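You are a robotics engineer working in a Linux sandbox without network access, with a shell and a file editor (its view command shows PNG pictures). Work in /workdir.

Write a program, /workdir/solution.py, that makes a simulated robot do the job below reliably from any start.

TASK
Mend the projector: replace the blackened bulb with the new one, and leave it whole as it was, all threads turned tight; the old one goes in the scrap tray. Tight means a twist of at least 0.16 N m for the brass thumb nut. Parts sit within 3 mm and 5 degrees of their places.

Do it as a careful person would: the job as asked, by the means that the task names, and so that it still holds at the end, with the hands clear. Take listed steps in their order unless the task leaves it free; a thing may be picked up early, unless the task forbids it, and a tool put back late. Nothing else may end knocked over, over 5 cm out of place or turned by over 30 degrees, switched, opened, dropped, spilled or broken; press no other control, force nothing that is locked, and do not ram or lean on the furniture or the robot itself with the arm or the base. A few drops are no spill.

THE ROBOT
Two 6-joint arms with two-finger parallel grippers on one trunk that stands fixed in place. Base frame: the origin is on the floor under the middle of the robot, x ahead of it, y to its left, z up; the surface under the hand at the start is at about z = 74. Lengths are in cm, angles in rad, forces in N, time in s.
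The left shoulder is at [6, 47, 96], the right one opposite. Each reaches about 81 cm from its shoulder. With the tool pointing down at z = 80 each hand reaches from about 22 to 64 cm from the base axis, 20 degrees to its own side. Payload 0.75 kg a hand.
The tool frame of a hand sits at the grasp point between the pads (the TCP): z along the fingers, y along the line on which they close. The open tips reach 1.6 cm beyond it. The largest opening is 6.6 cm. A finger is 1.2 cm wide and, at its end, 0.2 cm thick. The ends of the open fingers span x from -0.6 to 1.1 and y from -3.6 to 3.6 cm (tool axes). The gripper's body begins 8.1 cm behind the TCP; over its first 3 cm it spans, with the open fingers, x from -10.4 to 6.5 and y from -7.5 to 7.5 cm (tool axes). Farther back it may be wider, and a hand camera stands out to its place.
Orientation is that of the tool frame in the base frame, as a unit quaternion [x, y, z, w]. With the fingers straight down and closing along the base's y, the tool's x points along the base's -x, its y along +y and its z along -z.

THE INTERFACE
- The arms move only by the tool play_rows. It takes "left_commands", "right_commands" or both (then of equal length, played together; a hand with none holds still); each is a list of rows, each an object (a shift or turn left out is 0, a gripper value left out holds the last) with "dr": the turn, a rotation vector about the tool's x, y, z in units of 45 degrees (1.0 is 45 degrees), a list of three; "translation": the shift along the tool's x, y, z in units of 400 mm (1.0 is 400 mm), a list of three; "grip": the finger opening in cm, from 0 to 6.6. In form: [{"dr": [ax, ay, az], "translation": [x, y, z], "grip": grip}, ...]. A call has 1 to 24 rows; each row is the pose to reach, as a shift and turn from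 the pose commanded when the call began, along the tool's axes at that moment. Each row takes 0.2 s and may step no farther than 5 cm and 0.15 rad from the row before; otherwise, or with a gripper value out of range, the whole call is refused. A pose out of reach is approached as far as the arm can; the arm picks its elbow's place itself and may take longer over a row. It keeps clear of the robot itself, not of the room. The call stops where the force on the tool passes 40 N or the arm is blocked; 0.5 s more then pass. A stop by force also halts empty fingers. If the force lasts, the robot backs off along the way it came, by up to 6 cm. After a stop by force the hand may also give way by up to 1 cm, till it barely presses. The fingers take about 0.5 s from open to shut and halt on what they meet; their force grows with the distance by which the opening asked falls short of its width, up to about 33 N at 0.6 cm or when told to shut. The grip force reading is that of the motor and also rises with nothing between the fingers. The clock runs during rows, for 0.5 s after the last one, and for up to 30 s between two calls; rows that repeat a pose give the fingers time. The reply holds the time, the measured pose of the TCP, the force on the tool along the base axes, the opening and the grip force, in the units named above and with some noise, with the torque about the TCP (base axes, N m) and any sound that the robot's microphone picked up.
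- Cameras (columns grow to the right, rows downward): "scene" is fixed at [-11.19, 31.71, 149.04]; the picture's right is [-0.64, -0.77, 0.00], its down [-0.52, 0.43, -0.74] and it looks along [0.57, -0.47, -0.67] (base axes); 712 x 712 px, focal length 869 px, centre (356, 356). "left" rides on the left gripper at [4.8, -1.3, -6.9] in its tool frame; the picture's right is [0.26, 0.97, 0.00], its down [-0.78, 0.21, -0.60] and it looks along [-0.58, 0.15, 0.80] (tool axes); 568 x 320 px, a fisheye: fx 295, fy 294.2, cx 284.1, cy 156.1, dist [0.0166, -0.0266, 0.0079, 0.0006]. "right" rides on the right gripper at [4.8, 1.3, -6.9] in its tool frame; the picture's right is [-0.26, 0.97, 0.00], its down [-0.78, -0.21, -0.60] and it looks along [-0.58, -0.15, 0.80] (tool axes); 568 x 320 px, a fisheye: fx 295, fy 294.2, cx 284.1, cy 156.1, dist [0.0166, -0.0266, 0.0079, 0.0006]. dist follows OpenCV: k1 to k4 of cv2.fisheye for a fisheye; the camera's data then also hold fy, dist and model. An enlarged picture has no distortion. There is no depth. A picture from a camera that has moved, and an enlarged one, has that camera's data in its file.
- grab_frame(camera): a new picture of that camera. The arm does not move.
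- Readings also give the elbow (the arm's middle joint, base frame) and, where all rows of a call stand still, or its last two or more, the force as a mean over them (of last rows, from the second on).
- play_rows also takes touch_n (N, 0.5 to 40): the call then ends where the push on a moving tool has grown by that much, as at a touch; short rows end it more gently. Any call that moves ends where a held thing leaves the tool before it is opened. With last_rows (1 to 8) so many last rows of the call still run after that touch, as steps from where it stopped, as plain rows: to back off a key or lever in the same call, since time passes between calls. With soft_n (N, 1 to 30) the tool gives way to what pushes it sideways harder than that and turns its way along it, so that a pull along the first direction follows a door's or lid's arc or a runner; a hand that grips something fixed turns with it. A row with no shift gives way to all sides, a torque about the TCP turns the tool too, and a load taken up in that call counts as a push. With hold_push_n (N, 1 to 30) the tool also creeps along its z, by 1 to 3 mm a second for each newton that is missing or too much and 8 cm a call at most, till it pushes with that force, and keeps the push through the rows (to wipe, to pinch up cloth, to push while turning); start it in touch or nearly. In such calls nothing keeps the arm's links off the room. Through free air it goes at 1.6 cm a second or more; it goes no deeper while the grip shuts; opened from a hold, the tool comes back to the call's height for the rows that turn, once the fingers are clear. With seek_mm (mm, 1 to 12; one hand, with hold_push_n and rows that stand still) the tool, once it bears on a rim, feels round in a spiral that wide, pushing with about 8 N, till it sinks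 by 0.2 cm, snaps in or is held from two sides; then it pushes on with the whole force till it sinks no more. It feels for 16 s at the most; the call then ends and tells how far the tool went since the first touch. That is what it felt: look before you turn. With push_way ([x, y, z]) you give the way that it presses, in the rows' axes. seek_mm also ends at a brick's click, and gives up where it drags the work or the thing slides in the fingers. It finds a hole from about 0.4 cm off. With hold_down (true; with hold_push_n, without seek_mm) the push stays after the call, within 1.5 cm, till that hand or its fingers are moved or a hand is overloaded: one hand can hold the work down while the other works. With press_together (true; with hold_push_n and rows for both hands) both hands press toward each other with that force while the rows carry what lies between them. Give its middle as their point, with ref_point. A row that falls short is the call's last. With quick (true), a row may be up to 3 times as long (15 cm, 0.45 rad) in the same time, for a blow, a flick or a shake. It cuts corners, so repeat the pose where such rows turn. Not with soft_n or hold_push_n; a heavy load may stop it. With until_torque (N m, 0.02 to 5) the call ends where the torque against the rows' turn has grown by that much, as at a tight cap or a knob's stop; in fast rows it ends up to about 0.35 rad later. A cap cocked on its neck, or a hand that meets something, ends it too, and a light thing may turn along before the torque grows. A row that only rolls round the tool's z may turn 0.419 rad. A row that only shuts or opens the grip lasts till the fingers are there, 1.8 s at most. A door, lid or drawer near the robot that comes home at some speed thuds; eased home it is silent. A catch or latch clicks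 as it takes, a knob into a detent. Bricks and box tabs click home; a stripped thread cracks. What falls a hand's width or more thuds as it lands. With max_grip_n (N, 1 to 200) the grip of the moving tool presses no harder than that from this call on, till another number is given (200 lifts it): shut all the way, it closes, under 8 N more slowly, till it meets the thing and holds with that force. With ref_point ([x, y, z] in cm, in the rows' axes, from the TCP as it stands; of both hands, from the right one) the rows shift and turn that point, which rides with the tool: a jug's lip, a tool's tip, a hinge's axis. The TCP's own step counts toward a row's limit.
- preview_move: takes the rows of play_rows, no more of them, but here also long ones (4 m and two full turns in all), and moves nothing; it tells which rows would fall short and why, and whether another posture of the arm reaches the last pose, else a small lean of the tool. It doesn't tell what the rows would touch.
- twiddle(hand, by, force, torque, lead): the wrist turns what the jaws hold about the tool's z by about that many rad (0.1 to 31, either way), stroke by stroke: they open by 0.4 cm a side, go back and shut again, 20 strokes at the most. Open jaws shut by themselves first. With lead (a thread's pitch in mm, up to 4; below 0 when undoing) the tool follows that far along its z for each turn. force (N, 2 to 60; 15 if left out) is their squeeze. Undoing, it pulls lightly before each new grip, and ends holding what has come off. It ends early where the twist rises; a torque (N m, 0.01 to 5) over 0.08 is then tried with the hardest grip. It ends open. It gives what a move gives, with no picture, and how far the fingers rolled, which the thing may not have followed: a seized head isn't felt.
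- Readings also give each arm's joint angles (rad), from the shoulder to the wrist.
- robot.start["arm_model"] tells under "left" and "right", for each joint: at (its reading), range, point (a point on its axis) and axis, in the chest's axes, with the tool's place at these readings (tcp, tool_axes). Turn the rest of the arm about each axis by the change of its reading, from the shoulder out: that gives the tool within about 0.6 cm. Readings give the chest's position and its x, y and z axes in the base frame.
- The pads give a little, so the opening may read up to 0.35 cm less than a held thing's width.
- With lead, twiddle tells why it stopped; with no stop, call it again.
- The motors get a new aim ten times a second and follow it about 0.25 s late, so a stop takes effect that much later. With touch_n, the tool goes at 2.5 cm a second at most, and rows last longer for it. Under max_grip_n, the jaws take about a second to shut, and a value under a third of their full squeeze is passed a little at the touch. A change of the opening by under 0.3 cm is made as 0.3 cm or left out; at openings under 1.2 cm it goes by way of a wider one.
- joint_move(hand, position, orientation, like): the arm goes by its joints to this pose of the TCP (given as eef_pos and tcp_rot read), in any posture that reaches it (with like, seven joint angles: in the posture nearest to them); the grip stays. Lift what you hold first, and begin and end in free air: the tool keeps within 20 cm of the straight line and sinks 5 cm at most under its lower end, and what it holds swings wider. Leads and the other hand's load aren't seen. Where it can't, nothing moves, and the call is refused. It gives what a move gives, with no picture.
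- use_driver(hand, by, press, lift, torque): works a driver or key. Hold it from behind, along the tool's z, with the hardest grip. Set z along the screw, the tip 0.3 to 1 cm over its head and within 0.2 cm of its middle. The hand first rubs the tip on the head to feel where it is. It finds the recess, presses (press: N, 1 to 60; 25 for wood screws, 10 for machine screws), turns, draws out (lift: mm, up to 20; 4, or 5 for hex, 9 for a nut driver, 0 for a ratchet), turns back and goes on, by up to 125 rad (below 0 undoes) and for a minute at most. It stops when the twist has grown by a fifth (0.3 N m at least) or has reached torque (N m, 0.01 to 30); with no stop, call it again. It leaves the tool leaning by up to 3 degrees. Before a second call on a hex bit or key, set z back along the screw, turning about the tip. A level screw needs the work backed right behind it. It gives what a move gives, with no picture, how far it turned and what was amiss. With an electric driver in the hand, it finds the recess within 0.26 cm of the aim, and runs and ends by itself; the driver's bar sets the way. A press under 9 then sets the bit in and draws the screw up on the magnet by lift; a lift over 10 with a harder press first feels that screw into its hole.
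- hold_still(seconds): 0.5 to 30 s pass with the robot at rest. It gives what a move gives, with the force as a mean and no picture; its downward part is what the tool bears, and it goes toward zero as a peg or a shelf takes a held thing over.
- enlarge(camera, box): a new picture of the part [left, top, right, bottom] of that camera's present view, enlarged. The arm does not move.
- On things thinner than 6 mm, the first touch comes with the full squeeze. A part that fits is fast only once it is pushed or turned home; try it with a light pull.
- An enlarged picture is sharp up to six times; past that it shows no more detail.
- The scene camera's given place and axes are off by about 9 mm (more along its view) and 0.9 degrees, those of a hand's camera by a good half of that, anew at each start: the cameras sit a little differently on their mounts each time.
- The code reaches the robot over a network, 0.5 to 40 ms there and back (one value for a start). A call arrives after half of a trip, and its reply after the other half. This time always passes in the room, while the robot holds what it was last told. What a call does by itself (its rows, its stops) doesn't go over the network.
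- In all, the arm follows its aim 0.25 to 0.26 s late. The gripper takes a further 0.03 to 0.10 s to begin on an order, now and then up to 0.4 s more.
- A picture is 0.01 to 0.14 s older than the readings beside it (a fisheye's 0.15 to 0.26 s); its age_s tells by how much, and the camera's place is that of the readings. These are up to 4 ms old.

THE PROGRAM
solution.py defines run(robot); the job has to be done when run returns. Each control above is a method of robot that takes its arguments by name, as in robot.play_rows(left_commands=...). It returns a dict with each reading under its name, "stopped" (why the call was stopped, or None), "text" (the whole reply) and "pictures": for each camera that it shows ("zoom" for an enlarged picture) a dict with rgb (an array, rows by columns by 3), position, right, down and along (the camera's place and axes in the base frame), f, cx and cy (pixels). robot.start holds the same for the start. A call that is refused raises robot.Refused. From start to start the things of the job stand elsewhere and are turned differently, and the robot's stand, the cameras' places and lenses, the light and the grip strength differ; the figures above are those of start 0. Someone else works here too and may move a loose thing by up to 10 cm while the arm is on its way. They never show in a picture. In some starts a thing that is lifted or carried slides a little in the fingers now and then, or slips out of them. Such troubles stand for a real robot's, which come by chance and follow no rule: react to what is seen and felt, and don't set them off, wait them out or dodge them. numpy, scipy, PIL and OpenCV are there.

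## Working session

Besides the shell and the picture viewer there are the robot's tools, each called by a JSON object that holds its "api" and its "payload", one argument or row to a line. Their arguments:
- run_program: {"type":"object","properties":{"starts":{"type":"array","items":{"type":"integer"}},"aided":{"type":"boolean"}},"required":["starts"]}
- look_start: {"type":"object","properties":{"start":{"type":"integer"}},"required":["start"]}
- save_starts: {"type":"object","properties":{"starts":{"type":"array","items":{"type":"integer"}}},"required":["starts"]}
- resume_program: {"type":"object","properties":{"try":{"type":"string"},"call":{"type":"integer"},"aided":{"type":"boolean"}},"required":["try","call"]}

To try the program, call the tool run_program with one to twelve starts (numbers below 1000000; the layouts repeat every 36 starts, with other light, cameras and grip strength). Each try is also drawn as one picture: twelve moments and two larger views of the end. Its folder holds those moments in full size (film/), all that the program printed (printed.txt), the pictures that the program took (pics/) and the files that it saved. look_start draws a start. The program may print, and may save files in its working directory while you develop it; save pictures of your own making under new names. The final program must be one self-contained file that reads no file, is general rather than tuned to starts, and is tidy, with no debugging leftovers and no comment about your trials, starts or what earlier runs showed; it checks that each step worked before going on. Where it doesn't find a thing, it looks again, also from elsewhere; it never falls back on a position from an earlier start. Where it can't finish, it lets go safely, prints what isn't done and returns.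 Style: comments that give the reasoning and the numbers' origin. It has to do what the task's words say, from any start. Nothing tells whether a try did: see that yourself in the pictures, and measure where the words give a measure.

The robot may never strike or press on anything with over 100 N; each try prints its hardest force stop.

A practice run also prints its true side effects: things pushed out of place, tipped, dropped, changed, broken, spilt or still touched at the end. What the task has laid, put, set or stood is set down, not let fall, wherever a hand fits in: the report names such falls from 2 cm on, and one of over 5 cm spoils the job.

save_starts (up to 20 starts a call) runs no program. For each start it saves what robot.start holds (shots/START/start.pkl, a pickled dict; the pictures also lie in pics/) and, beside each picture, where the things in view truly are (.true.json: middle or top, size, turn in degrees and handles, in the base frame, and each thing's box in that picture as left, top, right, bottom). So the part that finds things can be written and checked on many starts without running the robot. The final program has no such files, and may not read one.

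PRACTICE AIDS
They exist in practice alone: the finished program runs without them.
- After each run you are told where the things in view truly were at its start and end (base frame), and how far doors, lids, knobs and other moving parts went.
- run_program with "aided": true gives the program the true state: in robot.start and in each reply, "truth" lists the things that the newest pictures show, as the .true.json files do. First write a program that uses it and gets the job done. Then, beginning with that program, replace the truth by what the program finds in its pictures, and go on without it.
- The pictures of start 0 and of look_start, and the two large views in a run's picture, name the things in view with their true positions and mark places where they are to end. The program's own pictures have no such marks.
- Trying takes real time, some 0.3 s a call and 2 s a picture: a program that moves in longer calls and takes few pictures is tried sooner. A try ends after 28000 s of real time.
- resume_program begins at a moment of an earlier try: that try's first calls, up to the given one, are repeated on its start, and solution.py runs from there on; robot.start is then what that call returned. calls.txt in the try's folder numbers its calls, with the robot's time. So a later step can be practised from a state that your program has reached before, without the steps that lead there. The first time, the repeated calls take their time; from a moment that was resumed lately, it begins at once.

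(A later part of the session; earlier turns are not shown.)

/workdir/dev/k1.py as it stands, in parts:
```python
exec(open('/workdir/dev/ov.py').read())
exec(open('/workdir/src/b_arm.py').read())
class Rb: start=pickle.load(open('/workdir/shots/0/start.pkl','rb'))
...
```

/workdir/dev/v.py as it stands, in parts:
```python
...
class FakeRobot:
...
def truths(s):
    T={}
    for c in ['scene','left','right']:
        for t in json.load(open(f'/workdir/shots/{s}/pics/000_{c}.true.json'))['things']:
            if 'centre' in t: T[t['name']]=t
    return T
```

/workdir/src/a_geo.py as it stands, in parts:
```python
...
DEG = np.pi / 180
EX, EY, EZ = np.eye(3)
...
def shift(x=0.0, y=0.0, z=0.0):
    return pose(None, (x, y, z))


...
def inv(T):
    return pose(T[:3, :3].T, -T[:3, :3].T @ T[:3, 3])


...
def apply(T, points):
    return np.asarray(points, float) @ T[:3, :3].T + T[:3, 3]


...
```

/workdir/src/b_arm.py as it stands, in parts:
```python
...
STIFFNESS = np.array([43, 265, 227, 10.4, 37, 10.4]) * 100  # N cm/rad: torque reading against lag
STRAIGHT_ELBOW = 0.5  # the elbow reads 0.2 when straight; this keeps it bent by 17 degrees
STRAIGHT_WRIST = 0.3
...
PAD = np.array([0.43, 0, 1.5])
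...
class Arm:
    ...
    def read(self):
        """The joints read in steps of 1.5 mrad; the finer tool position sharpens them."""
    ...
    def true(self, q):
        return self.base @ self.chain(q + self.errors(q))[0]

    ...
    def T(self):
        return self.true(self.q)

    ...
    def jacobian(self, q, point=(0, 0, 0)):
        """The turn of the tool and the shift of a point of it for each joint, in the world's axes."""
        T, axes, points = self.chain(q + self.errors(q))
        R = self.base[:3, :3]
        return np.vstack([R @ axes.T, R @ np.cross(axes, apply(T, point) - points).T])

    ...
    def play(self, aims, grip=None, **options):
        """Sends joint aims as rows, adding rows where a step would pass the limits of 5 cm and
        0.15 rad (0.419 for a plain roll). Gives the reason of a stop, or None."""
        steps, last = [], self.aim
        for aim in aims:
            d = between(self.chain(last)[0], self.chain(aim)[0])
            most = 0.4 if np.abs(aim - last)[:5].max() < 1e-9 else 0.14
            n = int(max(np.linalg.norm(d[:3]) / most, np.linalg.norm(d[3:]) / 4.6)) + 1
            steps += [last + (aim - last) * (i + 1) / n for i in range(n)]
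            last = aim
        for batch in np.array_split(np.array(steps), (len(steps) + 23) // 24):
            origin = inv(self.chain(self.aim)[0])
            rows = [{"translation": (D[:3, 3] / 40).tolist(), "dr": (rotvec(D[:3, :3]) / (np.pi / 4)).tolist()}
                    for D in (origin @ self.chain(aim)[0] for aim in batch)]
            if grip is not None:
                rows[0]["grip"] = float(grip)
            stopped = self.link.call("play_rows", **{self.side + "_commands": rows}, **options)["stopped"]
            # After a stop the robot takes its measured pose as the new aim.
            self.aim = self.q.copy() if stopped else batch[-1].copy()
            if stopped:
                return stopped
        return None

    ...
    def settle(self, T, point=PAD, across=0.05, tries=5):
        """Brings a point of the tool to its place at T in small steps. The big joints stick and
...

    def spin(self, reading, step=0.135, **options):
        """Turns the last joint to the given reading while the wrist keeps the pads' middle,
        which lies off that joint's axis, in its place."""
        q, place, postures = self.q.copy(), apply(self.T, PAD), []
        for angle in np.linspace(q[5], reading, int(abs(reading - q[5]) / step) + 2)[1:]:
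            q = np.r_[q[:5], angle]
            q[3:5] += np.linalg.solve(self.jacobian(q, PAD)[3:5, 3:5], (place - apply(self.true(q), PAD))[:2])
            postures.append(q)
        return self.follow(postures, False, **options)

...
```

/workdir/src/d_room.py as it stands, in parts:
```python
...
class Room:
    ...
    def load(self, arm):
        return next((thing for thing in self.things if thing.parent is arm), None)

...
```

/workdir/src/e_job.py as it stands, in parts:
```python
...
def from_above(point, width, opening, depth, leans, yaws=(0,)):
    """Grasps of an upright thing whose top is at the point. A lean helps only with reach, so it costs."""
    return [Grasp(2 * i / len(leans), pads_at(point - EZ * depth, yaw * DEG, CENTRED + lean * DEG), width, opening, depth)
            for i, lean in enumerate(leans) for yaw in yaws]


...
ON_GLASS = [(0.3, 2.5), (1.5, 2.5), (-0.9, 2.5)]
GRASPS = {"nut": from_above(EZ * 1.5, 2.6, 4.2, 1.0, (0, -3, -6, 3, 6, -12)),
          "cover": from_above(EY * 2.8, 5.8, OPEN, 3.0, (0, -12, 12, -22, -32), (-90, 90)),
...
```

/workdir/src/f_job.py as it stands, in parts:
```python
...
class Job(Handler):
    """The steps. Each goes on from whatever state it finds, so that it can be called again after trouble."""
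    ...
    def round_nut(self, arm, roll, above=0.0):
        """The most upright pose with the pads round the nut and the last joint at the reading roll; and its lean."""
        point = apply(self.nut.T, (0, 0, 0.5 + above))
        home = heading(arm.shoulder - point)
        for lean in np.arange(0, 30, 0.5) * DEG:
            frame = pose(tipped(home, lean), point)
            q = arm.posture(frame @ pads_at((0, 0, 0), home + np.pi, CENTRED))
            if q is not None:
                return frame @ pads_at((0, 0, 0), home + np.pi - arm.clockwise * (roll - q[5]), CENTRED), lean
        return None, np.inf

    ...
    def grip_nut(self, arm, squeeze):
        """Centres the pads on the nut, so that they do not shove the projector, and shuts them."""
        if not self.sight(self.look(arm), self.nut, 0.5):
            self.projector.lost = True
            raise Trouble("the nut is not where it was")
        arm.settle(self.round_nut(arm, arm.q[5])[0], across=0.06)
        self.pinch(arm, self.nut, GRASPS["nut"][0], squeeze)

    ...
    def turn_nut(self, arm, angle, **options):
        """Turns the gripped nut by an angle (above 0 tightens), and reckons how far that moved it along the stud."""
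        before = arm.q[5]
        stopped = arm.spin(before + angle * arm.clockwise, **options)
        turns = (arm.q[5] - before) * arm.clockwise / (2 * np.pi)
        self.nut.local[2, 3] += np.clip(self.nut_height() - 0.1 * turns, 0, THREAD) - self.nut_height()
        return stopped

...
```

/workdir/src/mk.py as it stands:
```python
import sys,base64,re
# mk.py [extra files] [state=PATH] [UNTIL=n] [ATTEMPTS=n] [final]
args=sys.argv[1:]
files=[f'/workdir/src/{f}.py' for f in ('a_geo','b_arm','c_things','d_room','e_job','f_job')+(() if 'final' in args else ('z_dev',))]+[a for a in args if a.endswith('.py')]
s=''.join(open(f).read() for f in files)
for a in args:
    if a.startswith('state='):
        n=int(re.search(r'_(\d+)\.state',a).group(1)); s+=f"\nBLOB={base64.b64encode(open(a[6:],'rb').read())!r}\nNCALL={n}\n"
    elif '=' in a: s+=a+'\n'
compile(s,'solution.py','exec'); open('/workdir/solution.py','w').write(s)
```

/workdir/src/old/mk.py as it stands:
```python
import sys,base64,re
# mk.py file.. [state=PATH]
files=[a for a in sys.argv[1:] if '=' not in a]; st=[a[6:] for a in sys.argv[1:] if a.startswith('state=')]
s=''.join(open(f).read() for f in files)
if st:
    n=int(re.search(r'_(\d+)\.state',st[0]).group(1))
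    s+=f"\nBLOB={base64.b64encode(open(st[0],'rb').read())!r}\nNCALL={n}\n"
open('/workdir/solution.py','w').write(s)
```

```bash
cd /workdir; cat > dev/l.py <<'E'
import pickle,sys,numpy as np
np.set_printoptions(precision=2,suppress=True,linewidth=220)
run,side,a,b=sys.argv[1],sys.argv[2],int(sys.argv[3]),int(sys.argv[4])
off=int(sys.argv[5]) if len(sys.argv)>5 else 0
L=pickle.load(open(f'/workdir/runs/{run}/log.pkl','rb'))
for i,(n,kw,d) in enumerate(L):
    k=i+1+off
    if not a<=k<=b: continue
    e=d['est'][side]; T=e['T']; pad=T[:3,:3]@[0.43,0,1.5]+T[:3,3]
    if n=='grab_frame': print(k,'pic'); continue
    o={k:(len(v) if isinstance(v,list) else v) for k,v in kw.items()}
    print(k,f"{d['time_s']:.1f}",' '.join(f'{k[:5]}={v}' for k,v in o.items()),'pad',pad,'q',np.round(e['q']*1000).astype(int),'lag(prev aim)',np.round((e['aim']-e['q'])*1000).astype(int),'F',d[side+'_contact_force'],'M',d[side+'_wrist_torque'],'w',d[side+'_gripper_width'],d[side+'_finger_force'],d['stopped'] or '')
E
python3 dev/l.py 015_start18 left 59 82; python3 dev/l.py 015_start1 left 58 78
```

```text
59 125.0 left_=19 pad [-2.86 -4.55 91.79] q [ 752  909  548   59 1566 -831] lag(prev aim) [ 116  -18   66  -17 -138 2308] F [-1.9, 2.5, -0.6] M [-0.05, -0.05, 0.02] w 6.6 0.0 
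60 129.2 left_=18 pad [-0.08  0.   92.89] q [  654   921   485    73  1691 -2855] lag(prev aim) [  95  -24   79  -13 -135 2018] F [-4.6, 3.3, -0.1] M [-0.03, -0.01, 0.01] w 6.6 0.0 
61 pic
62 130.9 left_=2 pad [-0.08  0.   92.94] q [  654   925   475    73  1698 -2855] lag(prev aim) [ -4 -20  21  -2 -19  -4] F [-8.2, 6.5, -2.0] M [-0.11, -0.09, -0.03] w 4.2 0.1 
63 132.3 left_=4 pad [-0.02 -0.01 90.8 ] q [  654   929   541    72  1641 -2852] lag(prev aim) [ -4 -23 -45  -1  38  -7] F [0.9, -0.7, 1.6] M [0.03, 0.05, 0.0] w 4.2 0.1 
64 pic
65 133.7 left_=2 pad [ 0.22  0.1  91.75] q [  654   931   504    61  1666 -2845] lag(prev aim) [  2  -7  30   2 -16  -2] F [-8.6, 6.1, -1.2] M [-0.12, -0.06, -0.01] w 4.2 0.0 
66 134.7 left_=2 pad [ 0.11 -0.06 91.18] q [  654   935   515    70  1655 -2852] lag(prev aim) [  0 -16   0 -10   4   6] F [-0.6, 0.1, 1.4] M [0.11, 0.08, 0.02] w 4.2 0.0 
67 135.4 left_=1 pad [-0.02  0.04 90.04] q [  654   942   540    70  1640 -2852] lag(prev aim) [  0  -5 -23   2  20  -2] F [2.9, -0.7, 1.8] M [0.05, 0.07, -0.03] w 4.2 0.0 
68 136.1 left_=1 pad [-0.22  0.2  89.63] q [  654   954   529    70  1657 -2852] lag(prev aim) [  1 -11   5  -2 -11   2] F [-9.1, 6.4, -1.0] M [-0.09, -0.08, -0.03] w 4.2 0.1 
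69 137.4 left_=4 pad [ 0.08 -0.07 89.82] q [  655   958   517    68  1648 -2852] lag(prev aim) [ 0 -8 12 -1  8  3] F [7.8, -5.9, 0.6] M [0.01, 0.11, -0.02] w 4.2 0.0 
70 138.2 left_=1 pad [ 0.    0.02 89.45] q [  656   961   522    66  1649 -2852] lag(prev aim) [  1 -33   8   0  -6   3] F [3.6, -2.3, 13.1] M [0.36, 0.07, 0.04] w 4.21 0.4 
71 pic
72 139.7 left_=2 pad [-0.09  0.08 89.46] q [  656   961   522    67  1654 -2852] lag(prev aim) [ 0  1 14 -1 -9  4] F [-6.7, 6.1, 0.5] M [-0.04, -0.1, 0.02] w 4.2 0.0 
73 140.7 left_=2 pad [ 0.22 -0.16 89.52] q [  655   975   494    68  1656 -2850] lag(prev aim) [  1 -18  32  -2   1   0] F [1.2, -2.0, 1.1] M [0.03, 0.11, 0.0] w 4.2 0.0 
74 141.6 left_=2 pad [-0.05  0.05 89.44] q [  656   969   508    66  1662 -2852] lag(prev aim) [  0 -12  -3  -2 -17   3] F [6.0, -5.3, 2.9] M [-0.02, -0.13, -0.02] w 4.18 0.1 
75 142.5 left_=2 pad [-0.03  0.03 89.44] q [  656   966   513    65  1656 -2849] lag(prev aim) [ -1 -19  -7  -1  11  -5] F [8.1, -5.9, 6.3] M [0.18, 0.11, -0.04] w 4.2 0.0 
76 143.5 left_=2 pad [-0.03  0.05 89.44] q [  657   959   527    64  1646 -2848] lag(prev aim) [ -1 -16  -7  -1   5  -1] F [5.4, -4.6, 4.2] M [0.08, -0.04, -0.01] w 4.19 0.0 
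77 145.0 left_=2 max_g=26.0 pad [-0.24  0.08 89.61] q [  658   957   524    66  1659 -2847] lag(prev aim) [ -2 -19   2  -4 -11  -7] F [-3.8, 2.7, 0.1] M [-0.06, 0.03, 0.05] w 2.45 25.8 
78 149.9 left_=22 pad [-0.46 -0.29 89.61] q [ 664  955  529   65 1613  -73] lag(prev aim) [   -8   -16    -3    -4    35 -2781] F [11.6, -10.3, 7.1] M [0.06, 0.09, -0.05] w 2.43 25.5 
79 154.8 left_=22 pad [-1.02  0.17 89.6 ] q [ 663  953  533   59 1683 2838] lag(prev aim) [   -8   -10     4     0   -62 -2903] F [-11.1, 7.4, 1.9] M [-0.04, -0.17, -0.02] w 2.43 25.7 
80 156.0 left_=2 pad [-0.82  0.15 89.44] q [ 661  953  538   59 1670 2845] lag(prev aim) [ -6 -10  -2  -4  -6   5] F [-1.8, 1.4, 6.5] M [-0.05, 0.03, 0.01] w 4.23 0.0 
81 156.9 left_=2 pad [-0.79  0.18 89.45] q [ 661  956  532   59 1674 2845] lag(prev aim) [ -5 -13   4  -3 -10   5] F [-8.6, 6.7, -1.4] M [-0.08, -0.06, 0.0] w 5.43 0.0 
58 126.9 left_=17 pad [-0.14 -0.11 93.31] q [  970   638  1000   -84  1551 -2841] lag(prev aim) [-481 -524  471   11   37 1271] F [-5.1, 6.0, -1.5] M [-0.04, -0.06, -0.03] w 6.59 0.1 
59 pic
60 128.7 left_=2 pad [-0.11 -0.22 93.32] q [  972   638  1000   -86  1546 -2843] lag(prev aim) [ 2  1 -7  5  4 -3] F [-0.2, 2.3, 0.3] M [0.08, 0.15, 0.03] w 4.19 0.0 
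61 130.2 left_=5 pad [-0.43 -0.21 91.13] q [  972   646  1060   -73  1485 -2848] lag(prev aim) [  2  -7 -67  -7  66   3] F [1.2, -2.0, 2.2] M [0.14, 0.04, 0.03] w 4.19 0.1 
62 pic
63 131.5 left_=2 pad [-0.11  0.12 90.96] q [  961   649  1060   -70  1488 -2852] lag(prev aim) [ 4  3 -7  6  2 -3] F [-4.1, 5.6, -0.8] M [-0.1, -0.12, 0.01] w 4.19 0.1 
64 132.4 left_=2 pad [-0.07  0.16 90.95] q [  961   649  1060   -72  1488 -2848] lag(prev aim) [-6  5 -9 11  0 -9] F [0.7, -2.2, -0.5] M [0.09, 0.11, 0.04] w 4.19 0.0 
65 133.3 left_=2 pad [ 0.03  0.02 90.93] q [  962   650  1059   -73  1480 -2848] lag(prev aim) [ -4 -12  -9   5   4   3] F [-1.6, 1.0, -2.1] M [-0.06, 0.02, -0.02] w 4.19 0.0 
66 134.1 left_=1 pad [ 0.06 -0.08 90.73] q [  962   649  1068   -71  1466 -2848] lag(prev aim) [ -5 -13 -17   9  13  -6] F [0.6, -0.9, 1.8] M [0.14, 0.08, -0.01] w 4.19 0.0 
67 135.4 left_=4 pad [ 0.15 -0.14 90.21] q [  960   655  1074   -70  1452 -2852] lag(prev aim) [ -3   1 -10   9  13  -4] F [-0.2, -0.9, 1.3] M [0.06, 0.04, -0.02] w 4.19 0.0 
68 136.7 left_=4 pad [ 0.1  -0.04 89.76] q [  958   656  1087   -65  1440 -2850] lag(prev aim) [ -3   3 -13   5  12  -7] F [1.5, -0.7, 1.8] M [0.16, 0.04, 0.0] w 4.19 0.0 
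69 pic
70 138.1 left_=2 pad [-0.01  0.14 89.63] q [  960   657  1091   -70  1445 -2852] lag(prev aim) [-3  6 -6 10 -6  3] F [-2.0, 2.6, 0.2] M [-0.16, -0.08, -0.02] w 4.19 0.1 
71 139.0 left_=2 pad [-0.08  0.   89.65] q [  960   656  1091   -65  1442 -2852] lag(prev aim) [ 0  0 -6  0  7 -6] F [1.0, -0.3, 0.8] M [0.13, 0.04, -0.01] w 4.19 0.0 
72 139.9 left_=2 pad [-0.01 -0.02 89.65] q [  960   656  1091   -66  1438 -2852] lag(prev aim) [-1  0 -8  8  2 -4] F [1.6, -2.1, 1.7] M [0.09, 0.11, 0.05] w 4.19 0.0 
73 140.8 left_=2 pad [ 0.1   0.05 89.64] q [  960   656  1091   -73  1438 -2850] lag(prev aim) [-1  0 -8  9  4 -5] F [-0.7, 0.7, 0.4] M [-0.14, 0.0, 0.0] w 4.19 0.1 
74 141.7 left_=2 pad [-0.08  0.02 89.63] q [  960   656  1091   -65  1442 -2852] lag(prev aim) [-1  0 -8 -2  4 -4] F [2.7, -1.3, 0.7] M [0.04, -0.02, -0.04] w 4.19 0.1 
75 143.1 left_=2 max_g=26.0 pad [-0.11  0.12 89.65] q [  960   656  1091   -66  1447 -2852] lag(prev aim) [-1  0 -8  6  2 -5] F [-1.8, 2.8, 0.3] M [0.07, -0.06, 0.0] w 2.51 23.6 
76 148.0 left_=22 pad [ 0.05 -0.02 89.68] q [ 959  658 1087  -71 1403  -72] lag(prev aim) [    0    -2    -4    12    46 -2785] F [-2.3, 1.8, 2.6] M [-0.14, 0.04, -0.09] w 2.51 23.6 
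77 152.9 left_=22 pad [-0.03  0.17 89.72] q [ 958  657 1088  -78 1451 2850] lag(prev aim) [    0     0    -5    10   -44 -2915] F [-0.1, 0.6, 2.4] M [-0.03, 0.08, -0.03] w 2.51 23.1 
78 154.0 left_=2 pad [-0.07  0.14 89.72] q [ 958  657 1088  -75 1451 2850] lag(prev aim) [ 1 -1 -5  3  4  3] F [1.4, -1.5, 0.6] M [0.09, 0.0, 0.01] w 4.21 0.1 
```

```bash
cd /workdir; cat > dev/l.py <<'E'
import pickle,sys,numpy as np
np.set_printoptions(precision=2,suppress=True,linewidth=220)
run,side,a,b=sys.argv[1],sys.argv[2],int(sys.argv[3]),int(sys.argv[4])
off=int(sys.argv[5]) if len(sys.argv)>5 else 0
L=pickle.load(open(f'/workdir/runs/{run}/log.pkl','rb'))
for i,(n,kw,d) in enumerate(L):
    k=i+1+off
    if not a<=k<=b: continue
    e=d['est'][side]; T=e['T']; pad=T[:3,:3]@[0.43,0,1.5]+T[:3,3]
    if n=='grab_frame': print(k,'pic',[x for x in d if 'joint' in x]); continue
    if side+'_commands' not in kw and n=='play_rows': continue
    aim=L[min(i+1,len(L)-1)][2]['est'][side]['aim']
    o={k:(len(v) if isinstance(v,list) else v) for k,v in kw.items()}
    print(k,f"{d['time_s']:.1f}",' '.join(f'{k[:3]}={v}' for k,v in o.items()),pad,'q',np.round(e['q']*1000).astype(int),'daim',np.round((aim-e['aim'])*1000).astype(int),'lag',np.round((aim-e['q'])*1000).astype(int),'F',d[side+'_contact_force'],'Mz',d[side+'_wrist_torque'][2],'w',d[side+'_gripper_width'],d[side+'_finger_force'],d['stopped'] or '')
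E
python3 dev/l.py 015_start18 left 59 77; python3 dev/l.py 015_start1 left 58 75;  python3 dev/l.py 015_start6 right 40 75 | tail -22
```

```text
59 125.0 lef=19 [-2.86 -4.55 91.79] q [ 752  909  548   59 1566 -831] daim [ -119     7   -50    18   128 -2314] lag [ -2 -11  16   1 -10  -6] F [-1.9, 2.5, -0.6] Mz 0.02 w 6.6 0.0 
60 129.2 lef=18 [-0.08  0.   92.89] q [  654   921   485    73  1691 -2855] daim [  -99     8   -68    12   123 -2023] lag [ -4 -16  11  -2 -12  -4] F [-4.6, 3.3, -0.1] Mz 0.01 w 6.6 0.0 
61 pic []
62 130.9 lef=2 [-0.08  0.   92.94] q [  654   925   475    73  1698 -2855] daim [0 0 0 0 0 0] lag [ -4 -20  21  -2 -19  -4] F [-8.2, 6.5, -2.0] Mz -0.03 w 4.2 0.1 
63 132.3 lef=4 [-0.02 -0.01 90.8 ] q [  654   929   541    72  1641 -2852] daim [  5  19  38  -9 -29  12] lag [ 2 -4 -7 -9  8  4] F [0.9, -0.7, 1.6] Mz 0.0 w 4.2 0.1 
64 pic []
65 133.7 lef=2 [ 0.22  0.1  91.75] q [  654   931   504    61  1666 -2845] daim [ -1  -5 -18  -2  10   1] lag [  0 -12  11  -1  -6  -1] F [-8.6, 6.1, -1.2] Mz -0.01 w 4.2 0.0 
66 134.7 lef=2 [ 0.11 -0.06 91.18] q [  654   935   515    70  1655 -2852] daim [ 0 18  1 11  1 -8] lag [ 0  2  1  1  5 -2] F [-0.6, 0.1, 1.4] Mz 0.02 w 4.2 0.0 
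67 135.4 lef=1 [-0.02  0.04 90.04] q [  654   942   540    70  1640 -2852] daim [  0   6  17  -3 -14   4] lag [ 1  1 -6 -2  6  2] F [2.9, -0.7, 1.8] Mz -0.03 w 4.2 0.0 
68 136.1 lef=1 [-0.22  0.2  89.63] q [  654   954   529    70  1657 -2852] daim [ 0  6 -5 -1 10  1] lag [ 1 -5  0 -3 -1  2] F [-9.1, 6.4, -1.0] Mz -0.03 w 4.2 0.1 
69 137.4 lef=4 [ 0.08 -0.07 89.82] q [  655   958   517    68  1648 -2852] daim [  2 -20   1  -1 -14   1] lag [  2 -29  13  -1  -5   3] F [7.8, -5.9, 0.6] Mz -0.02 w 4.2 0.0 
70 138.2 lef=1 [ 0.    0.02 89.45] q [  656   961   522    66  1649 -2852] daim [-1 33  6 -1  2  1] lag [ 0  1 14  0 -4  4] F [3.6, -2.3, 13.1] Mz 0.04 w 4.21 0.4 
71 pic []
72 139.7 lef=2 [-0.09  0.08 89.46] q [  656   961   522    67  1654 -2852] daim [  0  -5 -10   0  12  -2] lag [ 0 -4  4 -1  3  2] F [-6.7, 6.1, 0.5] Mz 0.02 w 4.2 0.0 
73 140.7 lef=2 [ 0.22 -0.16 89.52] q [  655   975   494    68  1656 -2850] daim [  0   0 -21  -1 -12   1] lag [  1 -18  11  -3 -12   1] F [1.2, -2.0, 1.1] Mz 0.0 w 4.2 0.0 
74 141.6 lef=2 [-0.05  0.05 89.44] q [  656   969   508    66  1662 -2852] daim [ 0 -9  1 -1 23 -4] lag [  0 -22  -1  -3   6  -1] F [6.0, -5.3, 2.9] Mz -0.02 w 4.18 0.1 
75 142.5 lef=2 [-0.03  0.03 89.44] q [  656   966   513    65  1656 -2849] daim [  0  -4  14  -1 -17   4] lag [ -1 -23   7  -2  -5   0] F [8.1, -5.9, 6.3] Mz -0.04 w 4.2 0.0 
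76 143.5 lef=2 [-0.03  0.05 89.44] q [  657   959   527    64  1646 -2848] daim [ 0 -4  6 -1 -3 -5] lag [ -1 -20  -1  -2   1  -6] F [5.4, -4.6, 4.2] Mz -0.01 w 4.19 0.0 
77 145.0 lef=2 max=26.0 [-0.24  0.08 89.61] q [  658   957   524    66  1659 -2847] daim [0 0 0 0 0 0] lag [ -2 -19   2  -4 -11  -7] F [-3.8, 2.7, 0.1] Mz 0.05 w 2.45 25.8 
58 126.9 lef=17 [-0.14 -0.11 93.31] q [  970   638  1000   -84  1551 -2841] daim [  484   524  -479    -8   -37 -1275] lag [ 3  1 -7  3  0 -4] F [-5.1, 6.0, -1.5] Mz -0.03 w 6.59 0.1 
59 pic []
60 128.7 lef=2 [-0.11 -0.22 93.32] q [  972   638  1000   -86  1546 -2843] daim [0 0 0 0 0 0] lag [ 2  1 -7  5  4 -3] F [-0.2, 2.3, 0.3] Mz 0.03 w 4.19 0.0 
61 130.2 lef=5 [-0.43 -0.21 91.13] q [  972   646  1060   -73  1485 -2848] daim [ -8  14  60  17 -60 -10] lag [-6  7 -7  9  5 -7] F [1.2, -2.0, 2.2] Mz 0.03 w 4.19 0.1 
62 pic []
63 131.5 lef=2 [-0.11  0.12 90.96] q [  961   649  1060   -70  1488 -2852] daim [-10   2  -1   2  -2  -2] lag [-6  5 -9  8  1 -5] F [-4.1, 5.6, -0.8] Mz 0.01 w 4.19 0.1 
64 132.4 lef=2 [-0.07  0.16 90.95] q [  961   649  1060   -72  1488 -2848] daim [  1 -16   0  -6  -5  12] lag [ -4 -12  -9   4  -4   3] F [0.7, -2.2, -0.5] Mz 0.04 w 4.19 0.0 
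65 133.3 lef=2 [ 0.03  0.02 90.93] q [  962   650  1059   -73  1480 -2848] daim [ 0 -2  0  5 -5 -9] lag [ -4 -14  -9  10  -1  -7] F [-1.6, 1.0, -2.1] Mz -0.02 w 4.19 0.0 
66 134.1 lef=1 [ 0.06 -0.08 90.73] q [  962   649  1068   -71  1466 -2848] daim [  0  21  12   1 -13  -1] lag [-5  8 -4 10  0 -7] F [0.6, -0.9, 1.8] Mz -0.01 w 4.19 0.0 
67 135.4 lef=4 [ 0.15 -0.14 90.21] q [  960   655  1074   -70  1452 -2852] daim [ -2   3  11   1 -13  -1] lag [-5  4  1 10  0 -5] F [-0.2, -0.9, 1.3] Mz -0.02 w 4.19 0.0 
68 136.7 lef=4 [ 0.1  -0.04 89.76] q [  958   656  1087   -65  1440 -2850] daim [  1   3  10   0 -13   8] lag [-2  6 -3  4 -1  1] F [1.5, -0.7, 1.8] Mz 0.0 w 4.19 0.0 
69 pic []
70 138.1 lef=2 [-0.01  0.14 89.63] q [  960   657  1091   -70  1445 -2852] daim [  4  -6   0  -4  10 -10] lag [ 0  0 -6  6  4 -6] F [-2.0, 2.6, 0.2] Mz -0.02 w 4.19 0.1 
71 139.0 lef=2 [-0.08  0.   89.65] q [  960   656  1091   -65  1442 -2852] daim [-1  0 -2  7 -8  2] lag [-1  0 -8  7 -1 -4] F [1.0, -0.3, 0.8] Mz -0.01 w 4.19 0.0 
72 139.9 lef=2 [-0.01 -0.02 89.65] q [  960   656  1091   -66  1438 -2852] daim [ 0  0  0 -6  2  0] lag [-1  0 -9  2  4 -4] F [1.6, -2.1, 1.7] Mz 0.05 w 4.19 0.0 
73 140.8 lef=2 [ 0.1   0.05 89.64] q [  960   656  1091   -73  1438 -2850] daim [ 0  0  0 -2  3  0] lag [-1  0 -8  7  7 -6] F [-0.7, 0.7, 0.4] Mz 0.0 w 4.19 0.1 
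74 141.7 lef=2 [-0.08  0.02 89.63] q [  960   656  1091   -65  1442 -2852] daim [ 0  0  0  7  3 -2] lag [-1  0 -8  5  7 -5] F [2.7, -1.3, 0.7] Mz -0.04 w 4.19 0.1 
75 143.1 lef=2 max=26.0 [-0.11  0.12 89.65] q [  960   656  1091   -66  1447 -2852] daim [0 0 0 0 0 0] lag [-1  0 -8  6  2 -5] F [-1.8, 2.8, 0.3] Mz 0.0 w 2.51 23.6 
54 103.7 rig=4 [-0.01  0.09 90.05] q [ 871  803  808  -33 1569 2859] daim [  1  -1  14  -1 -15   1] lag [  2 -21  14   4  -7  -2] F [4.4, 5.3, 0.1] Mz -0.01 w 4.2 0.1 
55 104.4 rig=1 [-0.03  0.09 89.84] q [ 871  802  817  -33 1561 2852] daim [ -3   0  14   2 -14  -7] lag [ -2 -20  19   6 -13  -2] F [4.7, 6.5, 1.3] Mz -0.01 w 4.2 0.1 
56 pic []
57 105.8 rig=2 [-0.08  0.06 89.55] q [ 871  802  827  -32 1553 2855] daim [ 2  7 -4 -7  3 13] lag [  1 -13   5  -2  -2   7] F [6.1, 6.6, 2.7] Mz -0.04 w 4.2 0.1 
58 106.7 rig=2 [-0.06  0.06 89.57] q [ 871  802  827  -33 1552 2855] daim [ 0  0 -9 -2  1 -8] lag [  1 -13  -4  -3   0  -1] F [3.2, 2.0, 0.7] Mz 0.01 w 4.2 0.1 
59 108.0 rig=2 max=26.0 [-0.07  0.08 89.56] q [ 871  802  827  -33 1552 2855] daim [0 0 0 0 0 0] lag [  0 -13  -3  -3   0  -1] F [2.6, 2.8, 0.1] Mz 0.01 w 2.5 25.8 
60 113.0 rig=22 [-0.05  0.06 89.62] q [ 872  803  823  -28 1517  -54] daim [    0     0     2    13   -41 -2919] lag [  0 -14   2   5  -5 -11] F [-2.6, -2.7, 2.3] Mz -0.04 w 2.45 24.3 
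61 117.7 rig=21 [-0.11  0.01 89.66] q [  872   800   828   -24  1555 -2845] daim [    0     0     0    -2    44 -2786] lag [  0 -11  -2   0  -1  -6] F [1.8, 2.2, 4.5] Mz -0.07 w 2.45 24.5 
62 119.2 rig=2 [-0.09  0.03 89.66] q [  872   800   828   -24  1554 -2847] daim [0 0 0 0 0 0] lag [  0 -11  -3  -1   1  -5] F [1.0, 2.5, -0.1] Mz -0.01 w 4.15 0.1 
63 120.4 rig=2 [-0.08  0.06 89.57] q [  872   800   831   -24  1549 -2846] daim [0 0 0 0 0 0] lag [  0 -11  -6  -1   5  -5] F [3.9, 5.0, 1.8] Mz 0.01 w 5.35 0.2 
64 122.7 rig=9 [ 0.01  0.01 93.39] q [  872   819   668   -28  1703 -2847] daim [   1   22 -149    0  139    6] lag [ 1 -8  8  3 -9  2] F [-6.1, -9.0, -2.3] Mz -0.01 w 5.35 0.1 
65 126.7 rig=17 [-0.15 -0.74 93.2 ] q [ 872  818  676  -35 1695 -867] daim [  -2  -15    8   -7   -3 1982] lag [ -1 -22   8   3  -4   3] F [7.7, 8.6, 2.1] Mz 0.0 w 5.35 0.0 
66 130.4 rig=16 [-0.69 -0.3  93.1 ] q [ 871  819  679  -35 1698 1141] daim [  -1   -5   11   -1  -10 2013] lag [ -2 -28  17   3 -17   8] F [2.5, 2.3, -0.1] Mz -0.02 w 5.35 0.2 
67 134.2 rig=16 [-0.04 -0.04 92.73] q [ 870  816  695  -33 1683 2848] daim [  -1   -4   10   -1   -8 1707] lag [ -1 -30  10   0 -10   8] F [2.7, 4.4, -0.6] Mz 0.0 w 5.35 0.1 
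68 136.1 rig=2 [-0.03 -0.03 92.74] q [ 870  816  695  -33 1682 2848] daim [0 0 0 0 0 0] lag [ -1 -30  10   0  -9   9] F [2.1, 1.7, 2.1] Mz 0.02 w 6.6 0.1 
69 pic []
70 138.3 rig=2 [-0.01 -0.07 92.44] q [ 869  816  706  -33 1673 2848] daim [0 0 0 0 0 0] lag [  0 -29  -1   0   0   8] F [6.0, 7.5, 2.7] Mz 0.0 w 4.2 0.1 
71 139.7 rig=4 [-0.12  0.13 91.11] q [ 872  795  789  -32 1594 2852] daim [  5 -21  95   6 -87   2] lag [  2 -29  11   4  -8   6] F [8.7, 9.9, 1.2] Mz 0.0 w 4.2 0.2 
72 pic []
73 140.7 rig=1 [-0.14  0.19 90.64] q [ 872  794  806  -29 1574 2852] daim [ -3  33  12  -1 -14  -8] lag [-1  5  6  2 -2 -2] F [1.0, 1.0, 1.7] Mz -0.02 w 4.2 0.1 
74 142.1 rig=4 [-0.08  0.11 89.89] q [ 871  800  819  -30 1560 2852] daim [ -1   3  12  -3 -13  -1] lag [-1  1  5  0 -2 -2] F [1.5, 4.0, 2.2] Mz -0.01 w 4.2 0.0 
75 142.8 rig=1 [-0.06  0.16 89.57] q [ 871  800  829  -30 1547 2852] daim [ -1   3  11   2 -13  -1] lag [-2  3  5  2 -1 -3] F [1.0, 1.0, 2.0] Mz 0.01 w 4.2 0.0 
```

```bash
cd /workdir; cat > dev/p3.py <<'E'
exec(open('/workdir/dev/v.py').read())
for s in range(36):
    T=truths(s); c=np.array(T['brass thumb nut']['centre'])
    out=[]
    for lim in (0.5,0.6,0.7,0.8):
        job=Job(FakeRobot(s))
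        r=[]
        for a in job.arms:
            a.base=shift(-c[0],-c[1]); a.limits[2,0]=lim
            r.append(job.round_nut(a,0)[1]/DEG)
        out.append(np.round(r,1).tolist())
    print(s,c[:2],out)
E
python3 dev/p3.py
```

```text
0 [36.7  5.1] [[0.0, 7.0], [0.0, 8.5], [0.0, 10.0], [0.0, 12.5]]
1 [36.7  5.1] [[0.0, 7.0], [0.0, 8.5], [0.0, 10.0], [0.0, 12.5]]
2 [36.7  5.1] [[0.0, 7.0], [0.0, 8.5], [0.0, 10.0], [0.0, 12.5]]
3 [41.7 15.1] [[0.0, inf], [0.0, inf], [0.0, inf], [0.0, inf]]
4 [41.7  0.1] [[3.0, 3.5], [4.5, 5.0], [6.0, 6.5], [8.5, 9.0]]
5 [41.7  5.1] [[0.0, 14.0], [0.0, 15.5], [0.0, 17.0], [0.0, 19.5]]
6 [41.7 -4.9] [[13.5, 0.0], [15.0, 0.0], [16.5, 0.0], [19.0, 0.0]]
7 [41.7  5.1] [[0.0, 14.0], [0.0, 15.5], [0.0, 17.0], [0.0, 19.5]]
8 [36.7  0.1] [[0.0, 0.0], [0.0, 0.0], [0.0, 0.0], [1.0, 1.5]]
9 [41.7  5.1] [[0.0, 14.0], [0.0, 15.5], [0.0, 17.0], [0.0, 19.5]]
10 [41.7  0.1] [[3.0, 3.5], [4.5, 5.0], [6.0, 6.5], [8.5, 9.0]]
11 [41.7  5.1] [[0.0, 14.0], [0.0, 15.5], [0.0, 17.0], [0.0, 19.5]]
12 [46.7  5.1] [[1.5, 21.5], [3.0, 23.0], [5.0, 25.0], [7.0, 27.0]]
13 [41.7  0.1] [[3.0, 3.5], [4.5, 5.0], [6.0, 6.5], [8.5, 9.0]]
14 [46.7  5.1] [[1.5, 21.5], [3.0, 23.0], [5.0, 25.0], [7.0, 27.0]]
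15 [36.7 10.1] [[0.0, 18.0], [0.0, 19.5], [0.0, 21.5], [0.0, 23.5]]
16 [36.7 10.1] [[0.0, 18.0], [0.0, 19.5], [0.0, 21.5], [0.0, 23.5]]
17 [41.7  5.1] [[0.0, 14.0], [0.0, 15.5], [0.0, 17.0], [0.0, 19.5]]
18 [51.7 10.1] [[2.5, inf], [4.0, inf], [5.5, inf], [8.0, inf]]
19 [51.7 10.1] [[2.5, inf], [4.0, inf], [5.5, inf], [8.0, inf]]
20 [36.7 15.1] [[0.0, inf], [0.0, inf], [0.0, inf], [0.0, inf]]
21 [41.7  5.1] [[0.0, 14.0], [0.0, 15.5], [0.0, 17.0], [0.0, 19.5]]
22 [41.7 15.1] [[0.0, inf], [0.0, inf], [0.0, inf], [0.0, inf]]
23 [41.7 10.1] [[0.0, 25.0], [0.0, 26.5], [0.0, 28.0], [0.0, inf]]
24 [41.7  5.1] [[0.0, 14.0], [0.0, 15.5], [0.0, 17.0], [0.0, 19.5]]
25 [46.7 10.1] [[0.0, inf], [0.0, inf], [0.0, inf], [0.0, inf]]
26 [36.7  0.1] [[0.0, 0.0], [0.0, 0.0], [0.0, 0.0], [1.0, 1.5]]
27 [41.7  0.1] [[3.0, 3.5], [4.5, 5.0], [6.0, 6.5], [8.5, 9.0]]
28 [36.7 15.1] [[0.0, inf], [0.0, inf], [0.0, inf], [0.0, inf]]
29 [36.7 10.1] [[0.0, 18.0], [0.0, 19.5], [0.0, 21.5], [0.0, 23.5]]
30 [41.7 15.1] [[0.0, inf], [0.0, inf], [0.0, inf], [0.0, inf]]
31 [46.7 10.1] [[0.0, inf], [0.0, inf], [0.0, inf], [0.0, inf]]
32 [46.7 10.1] [[0.0, inf], [0.0, inf], [0.0, inf], [0.0, inf]]
33 [41.7  5.1] [[0.0, 14.0], [0.0, 15.5], [0.0, 17.0], [0.0, 19.5]]
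34 [46.7 15.1] [[0.0, inf], [0.0, inf], [0.0, inf], [0.0, inf]]
35 [41.7 15.1] [[0.0, inf], [0.0, inf], [0.0, inf], [0.0, inf]]
```

```bash
cd /workdir; python3 - <<'E'
import re
def sub(f,a,b):
    s=open(f).read(); assert s.count(a)==1,(f,a,s.count(a)); open(f,'w').write(s.replace(a,b))
sub('src/b_arm.py',"""            n = int(max(np.linalg.norm(d[:3]) / most, np.linalg.norm(d[3:]) / 4.6)) + 1""",
"""            n = int(max(np.linalg.norm(d[:3]) / most, abs(aim[5] - last[5]) / most, np.linalg.norm(d[3:]) / 4.6)) + 1""")
sub('src/b_arm.py',"STRAIGHT_ELBOW = 0.5  # the elbow reads 0.2 when straight; this keeps it bent by 17 degrees","STRAIGHT_ELBOW = 0.62  # the elbow reads 0.2 when straight, and wanders unless it is bent by some 24 degrees")
sub('src/b_arm.py','''    def spin(self, reading, step=0.135, **options):
        """Turns the last joint to the given reading while the wrist keeps the pads' middle,
        which lies off that joint's axis, in its place."""
        q, place, postures = self.q.copy(), apply(self.T, PAD), []''','''    def spin(self, reading, point, step=0.135, **options):
        """Turns the last joint to the given reading while the wrist keeps a point of the tool,
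        which lies off that joint's axis, in its place."""
        q, place, postures = self.q.copy(), apply(self.T, point), []''')
sub('src/b_arm.py',"self.jacobian(q, PAD)[3:5, 3:5], (place - apply(self.true(q), PAD))[:2])","self.jacobian(q, point)[3:5, 3:5], (place - apply(self.true(q), point))[:2])")
sub('src/f_job.py',"(0, 0, 0.5 + above))","(0, 0, 0.7 + above))")
sub('src/f_job.py',"""        stopped = arm.spin(before + angle * arm.clockwise, **options)""","""        middle = apply(inv(arm.T) @ self.nut.T, (0, 0, 0.7)) * [1, 0, 1]
        stopped = arm.spin(before + angle * arm.clockwise, middle, **options)""")
sub('src/f_job.py',"arm.settle(self.round_nut(arm, arm.q[5])[0], across=0.06)","arm.settle(self.round_nut(arm, arm.q[5])[0], across=0.1)")
sub('src/e_job.py',"from_above(EZ * 1.5, 2.6, 4.2, 1.0,","from_above(EZ * 1.5, 2.6, 4.2, 0.8,")
E
cat > dev/sub.py <<'E'
def sub(f,a,b):
    f='/workdir/src/'+f+'.py'
    s=open(f).read(); assert s.count(a)==1,(f,a,s.count(a)); open(f,'w').write(s.replace(a,b))
E
python3 src/mk.py UNTIL=13 ATTEMPTS=2
```

```text
(no output)
```

{"api": "run_program", "payload": {
  "starts": [1,6,18,20,4,3],
  "aided": true
}}

```text
start 1: the program ran to its end; ended at 532 s after 275 calls; force stops 0; side effects: heat glass is still touched; picture: runs/016_start1/film.png
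truly, at the start (base frame, cm): louvred cover middle [36.7, 7.9, 84.3], turned -90.0 degrees; new bulb middle [28.4, -7.2, 76.3], turned -7.0 degrees; brass thumb nut middle [36.7, 5.1, 89.9], turned -90.0 degrees; scrap tray top [36.7, -12.8, 75.4], turned -90.0 degrees; projector middle [36.7, 14.9, 82.6], turned -90.0 degrees; scrap tray middle [36.7, -12.8, 76.1], turned -90.0 degrees; short lap board middle [36.7, 13.5, 75.4], turned -90.0 degrees
truly, at the end (base frame, cm): green heat glass middle [36.6, 9.6, 93.6], turned -90.0 degrees; louvred cover middle [39.6, 38.1, 79.9], turned -135.0 degrees; new bulb middle [28.4, -7.2, 76.3], turned -7.0 degrees; brass thumb nut middle [29.9, 40.9, 75.7], turned -116.0 degrees; blackened bulb middle [36.6, 9.4, 84.1], turned -90.0 degrees; scrap tray top [36.7, -12.9, 75.4], turned -90.0 degrees; projector middle [36.7, 14.8, 82.6], turned -90.0 degrees; short lap board middle [36.7, 13.4, 75.4], turned -90.0 degrees; scrap tray middle [36.7, -12.9, 76.1], turned -90.0 degrees; projector leaflet middle [63.9, 4.6, 87.3], turned -76.0 degrees
trouble set the heat glass aside the left arm has no free way to [-6.8 29.8 84.6]
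trouble set the heat glass aside the left arm has no free way to [-6.8 29.8 84.6]

start 6: the program ran to its end; ended at 573 s after 308 calls; force stops 0; side effects: blown bulb is still touched; picture: runs/016_start6/film.png
truly, at the start (base frame, cm): louvred cover middle [41.7, -2.1, 84.3], turned -90.0 degrees; new bulb middle [36.7, -13.1, 76.2], turned -38.0 degrees; brass thumb nut middle [41.7, -4.9, 89.9], turned -90.0 degrees; scrap tray top [41.7, -22.8, 75.4], turned -90.0 degrees; projector middle [41.7, 4.9, 82.6], turned -90.0 degrees; short lap board middle [41.7, 3.5, 75.4], turned -90.0 degrees; scrap tray middle [41.7, -22.8, 76.1], turned -90.0 degrees
truly, at the end (base frame, cm): green heat glass middle [35.6, 24.9, 79.3], turned 0.0 degrees; louvred cover middle [44.7, 27.9, 79.9], turned -91.0 degrees; new bulb middle [36.8, -13.1, 76.2], turned -38.0 degrees; brass thumb nut middle [28.1, 4.0, 74.8], turned 130.0 degrees; blackened bulb middle [41.4, -0.8, 89.5], turned -89.0 degrees; scrap tray top [41.7, -22.7, 75.4], turned -90.0 degrees; projector middle [41.7, 5.0, 82.6], turned -90.0 degrees; short lap board middle [41.7, 3.6, 75.4], turned -90.0 degrees; scrap tray middle [41.7, -22.7, 76.1], turned -90.0 degrees; projector leaflet middle [68.8, -8.4, 87.3], turned -98.0 degrees
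trouble unscrew the nut the fingers met something short of the nut
trouble lay the old bulb in the tray the left arm has no free way to [-15.5  53.4 106.1]
trouble lay the old bulb in the tray the left arm has no free way to [-15.5  53.4 106.1]

start 18: the program crashed; ended at 170 s after 84 calls; force stops 0; side effects: none; picture: runs/016_start18/film.png
truly, at the start (base frame, cm): louvred cover middle [51.7, 12.9, 84.3], turned -90.0 degrees; new bulb middle [50.8, 4.3, 76.2], turned -91.0 degrees; brass thumb nut middle [51.7, 10.1, 89.9], turned -90.0 degrees; scrap tray top [54.2, -9.1, 75.4], turned 33.0 degrees; projector middle [51.7, 19.9, 82.6], turned -90.0 degrees; scrap tray middle [54.2, -9.1, 76.1], turned 33.0 degrees; short lap board middle [51.7, 18.5, 75.4], turned -90.0 degrees
truly, at the end (base frame, cm): louvred cover middle [51.6, 12.9, 84.3], turned -90.0 degrees; new bulb middle [50.8, 4.3, 76.2], turned -91.0 degrees; brass thumb nut middle [51.6, 10.1, 90.0], turned -130.0 degrees; scrap tray top [54.2, -9.1, 75.4], turned 33.0 degrees; projector middle [51.6, 19.9, 82.6], turned -90.0 degrees; short lap board middle [51.7, 18.5, 75.4], turned -90.0 degrees; scrap tray middle [54.2, -9.1, 76.1], turned 33.0 degrees; projector leaflet middle [80.5, 14.1, 87.3], turned -99.0 degrees
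trouble unscrew the nut the nut is not where it was
Traceback (most recent call last):
  File "solution.py", line 1835, in run
    try: step(); break
         ~~~~^^
  File "solution.py", line 1528, in unscrew
    self.grip_nut(arm, 26 if self.nut_height() < 0.1 else nut.squeeze)
    ~~~~~~~~~~~~~^^^^^^^^^^^^^^^^^^^^^^^^^^^^^^^^^^^^^^^^^^^^^^^^^^^^^
  File "solution.py", line 1501, in grip_nut
    raise Trouble("the nut is not where it was")
<run_path>.Trouble: the nut is not where it was

During handling of the above exception, another exception occurred:

Traceback (most recent call last):
  File "solution.py", line 1837, in run
    say('TROUBLE', e); print('trouble', name, e); job.recover()
                                                  ~~~~~~~~~~~^^
  File "solution.py", line 1719, in recover
    arm.move(shift(0, 0, 1.5) @ arm.T if self.load(arm) else arm.T @ shift(0, 0, -4), 3.0, False)
    ~~~~~~~~^^^^^^^^^^^^^^^^^^^^^^^^^^^^^^^^^^^^^^^^^^^^^^^^^^^^^^^^^^^^^^^^^^^^^^^^^^^^^^^^^^^^^
  File "solution.py", line 682, in move
    raise Trouble(f"the {self.side} arm cannot reach {np.round(T[:3, 3], 1)}")
<run_path>.Trouble: the left arm cannot reach [-0.6  0.5 95.3]

start 20: the program ran to its end; ended at 482 s after 245 calls; force stops 0; side effects: none; picture: runs/016_start20/film.png
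truly, at the start (base frame, cm): louvred cover middle [36.7, 17.9, 84.3], turned -90.0 degrees; new bulb middle [47.2, 8.9, 76.0], turned -35.0 degrees; brass thumb nut middle [36.7, 15.1, 89.9], turned -90.0 degrees; scrap tray top [39.4, -3.8, 75.4], turned -84.0 degrees; scrap tray middle [39.4, -3.8, 76.1], turned -84.0 degrees; projector middle [36.7, 24.9, 82.6], turned -90.0 degrees; projector leaflet middle [60.1, 34.2, 87.3], turned -84.0 degrees; short lap board middle [36.7, 23.5, 75.4], turned -90.0 degrees
truly, at the end (base frame, cm): green heat glass middle [36.8, 19.4, 84.3], turned -94.0 degrees; louvred cover middle [40.0, 47.5, 79.9], turned -90.0 degrees; new bulb middle [47.3, 8.8, 76.0], turned -36.0 degrees; brass thumb nut middle [31.2, 51.2, 75.7], turned -130.0 degrees; blackened bulb middle [36.8, 19.4, 84.1], turned -90.0 degrees; scrap tray top [39.5, -3.9, 75.4], turned -84.0 degrees; projector middle [36.8, 24.8, 82.6], turned -90.0 degrees; short lap board middle [36.8, 23.4, 75.4], turned -90.0 degrees; projector leaflet middle [60.1, 34.2, 87.3], turned -84.0 degrees; scrap tray middle [39.5, -3.9, 76.1], turned -84.0 degrees
trouble set the heat glass aside the left arm was stopped in row 14 (left hand): the held thing left the tool; the commanded pose is now the measured one
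trouble set the heat glass aside the left arm has no free way to [-6.  30.3 84.7]

start 4: the program crashed; ended at 140 s after 69 calls; force stops 0; side effects: none; picture: runs/016_start4/film.png
truly, at the start (base frame, cm): louvred cover middle [41.7, 2.9, 84.3], turned -90.0 degrees; new bulb middle [34.5, -9.2, 76.3], turned -111.0 degrees; brass thumb nut middle [41.7, 0.1, 89.9], turned -90.0 degrees; scrap tray top [41.7, -17.8, 75.4], turned -90.0 degrees; projector middle [41.7, 9.9, 82.6], turned -90.0 degrees; scrap tray middle [41.7, -17.8, 76.1], turned -90.0 degrees; short lap board middle [41.7, 8.5, 75.4], turned -90.0 degrees; projector leaflet middle [65.0, -1.9, 87.3], turned -90.0 degrees
truly, at the end (base frame, cm): louvred cover middle [41.6, 2.9, 84.3], turned -91.0 degrees; new bulb middle [34.5, -9.2, 76.3], turned -111.0 degrees; brass thumb nut middle [41.6, 0.1, 90.0], turned -112.0 degrees; scrap tray top [41.7, -17.8, 75.4], turned -90.0 degrees; projector middle [41.6, 9.9, 82.6], turned -90.0 degrees; short lap board middle [41.7, 8.5, 75.4], turned -90.0 degrees; scrap tray middle [41.7, -17.8, 76.1], turned -90.0 degrees; projector leaflet middle [65.0, -1.9, 87.3], turned -90.0 degrees
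trouble unscrew the nut the nut is not where it was
Traceback (most recent call last):
  File "solution.py", line 1835, in run
    try: step(); break
         ~~~~^^
  File "solution.py", line 1528, in unscrew
    self.grip_nut(arm, 26 if self.nut_height() < 0.1 else nut.squeeze)
    ~~~~~~~~~~~~~^^^^^^^^^^^^^^^^^^^^^^^^^^^^^^^^^^^^^^^^^^^^^^^^^^^^^
  File "solution.py", line 1501, in grip_nut
    raise Trouble("the nut is not where it was")
<run_path>.Trouble: the nut is not where it was

During handling of the above exception, another exception occurred:

Traceback (most recent call last):
  File "solution.py", line 1837, in run
    say('TROUBLE', e); print('trouble', name, e); job.recover()
                                                  ~~~~~~~~~~~^^
  File "solution.py", line 1719, in recover
    arm.move(shift(0, 0, 1.5) @ arm.T if self.load(arm) else arm.T @ shift(0, 0, -4), 3.0, False)
    ~~~~~~~~^^^^^^^^^^^^^^^^^^^^^^^^^^^^^^^^^^^^^^^^^^^^^^^^^^^^^^^^^^^^^^^^^^^^^^^^^^^^^^^^^^^^^
  File "solution.py", line 682, in move
    raise Trouble(f"the {self.side} arm cannot reach {np.round(T[:3, 3], 1)}")
<run_path>.Trouble: the left arm cannot reach [-0.5  0.7 95.3]

start 3: the program ran to its end; ended at 730 s after 374 calls; force stops 0; side effects: none; picture: runs/016_start3/film.png
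truly, at the start (base frame, cm): louvred cover middle [41.7, 17.9, 84.3], turned -90.0 degrees; new bulb middle [47.6, 5.0, 76.3], turned 10.0 degrees; brass thumb nut middle [41.7, 15.1, 89.9], turned -90.0 degrees; scrap tray top [41.7, -2.8, 75.4], turned -90.0 degrees; scrap tray middle [41.7, -2.8, 76.1], turned -90.0 degrees; projector middle [41.7, 24.9, 82.6], turned -90.0 degrees; short lap board middle [41.7, 23.5, 75.4], turned -90.0 degrees
truly, at the end (base frame, cm): green heat glass middle [35.7, 45.0, 79.3], turned -28.0 degrees; louvred cover middle [45.2, 48.0, 79.9], turned 90.0 degrees; new bulb middle [28.1, 12.5, 75.2], turned 135.0 degrees; brass thumb nut middle [35.8, 50.8, 75.7], turned -40.0 degrees; blackened bulb middle [41.2, -2.8, 76.7], turned 87.0 degrees; scrap tray top [41.7, -2.8, 75.4], turned -90.0 degrees; scrap tray middle [41.7, -2.8, 76.1], turned -90.0 degrees; short lap board middle [41.7, 23.5, 75.4], turned -90.0 degrees; projector middle [41.7, 24.9, 82.6], turned -90.0 degrees; projector leaflet middle [74.8, 15.7, 87.3], turned -99.0 degrees
trouble set the heat glass aside the heat glass is not where it was
trouble stand the new bulb in the socket the new bulb is not where it was
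trouble stand the new bulb in the socket the new bulb is not where it was
```

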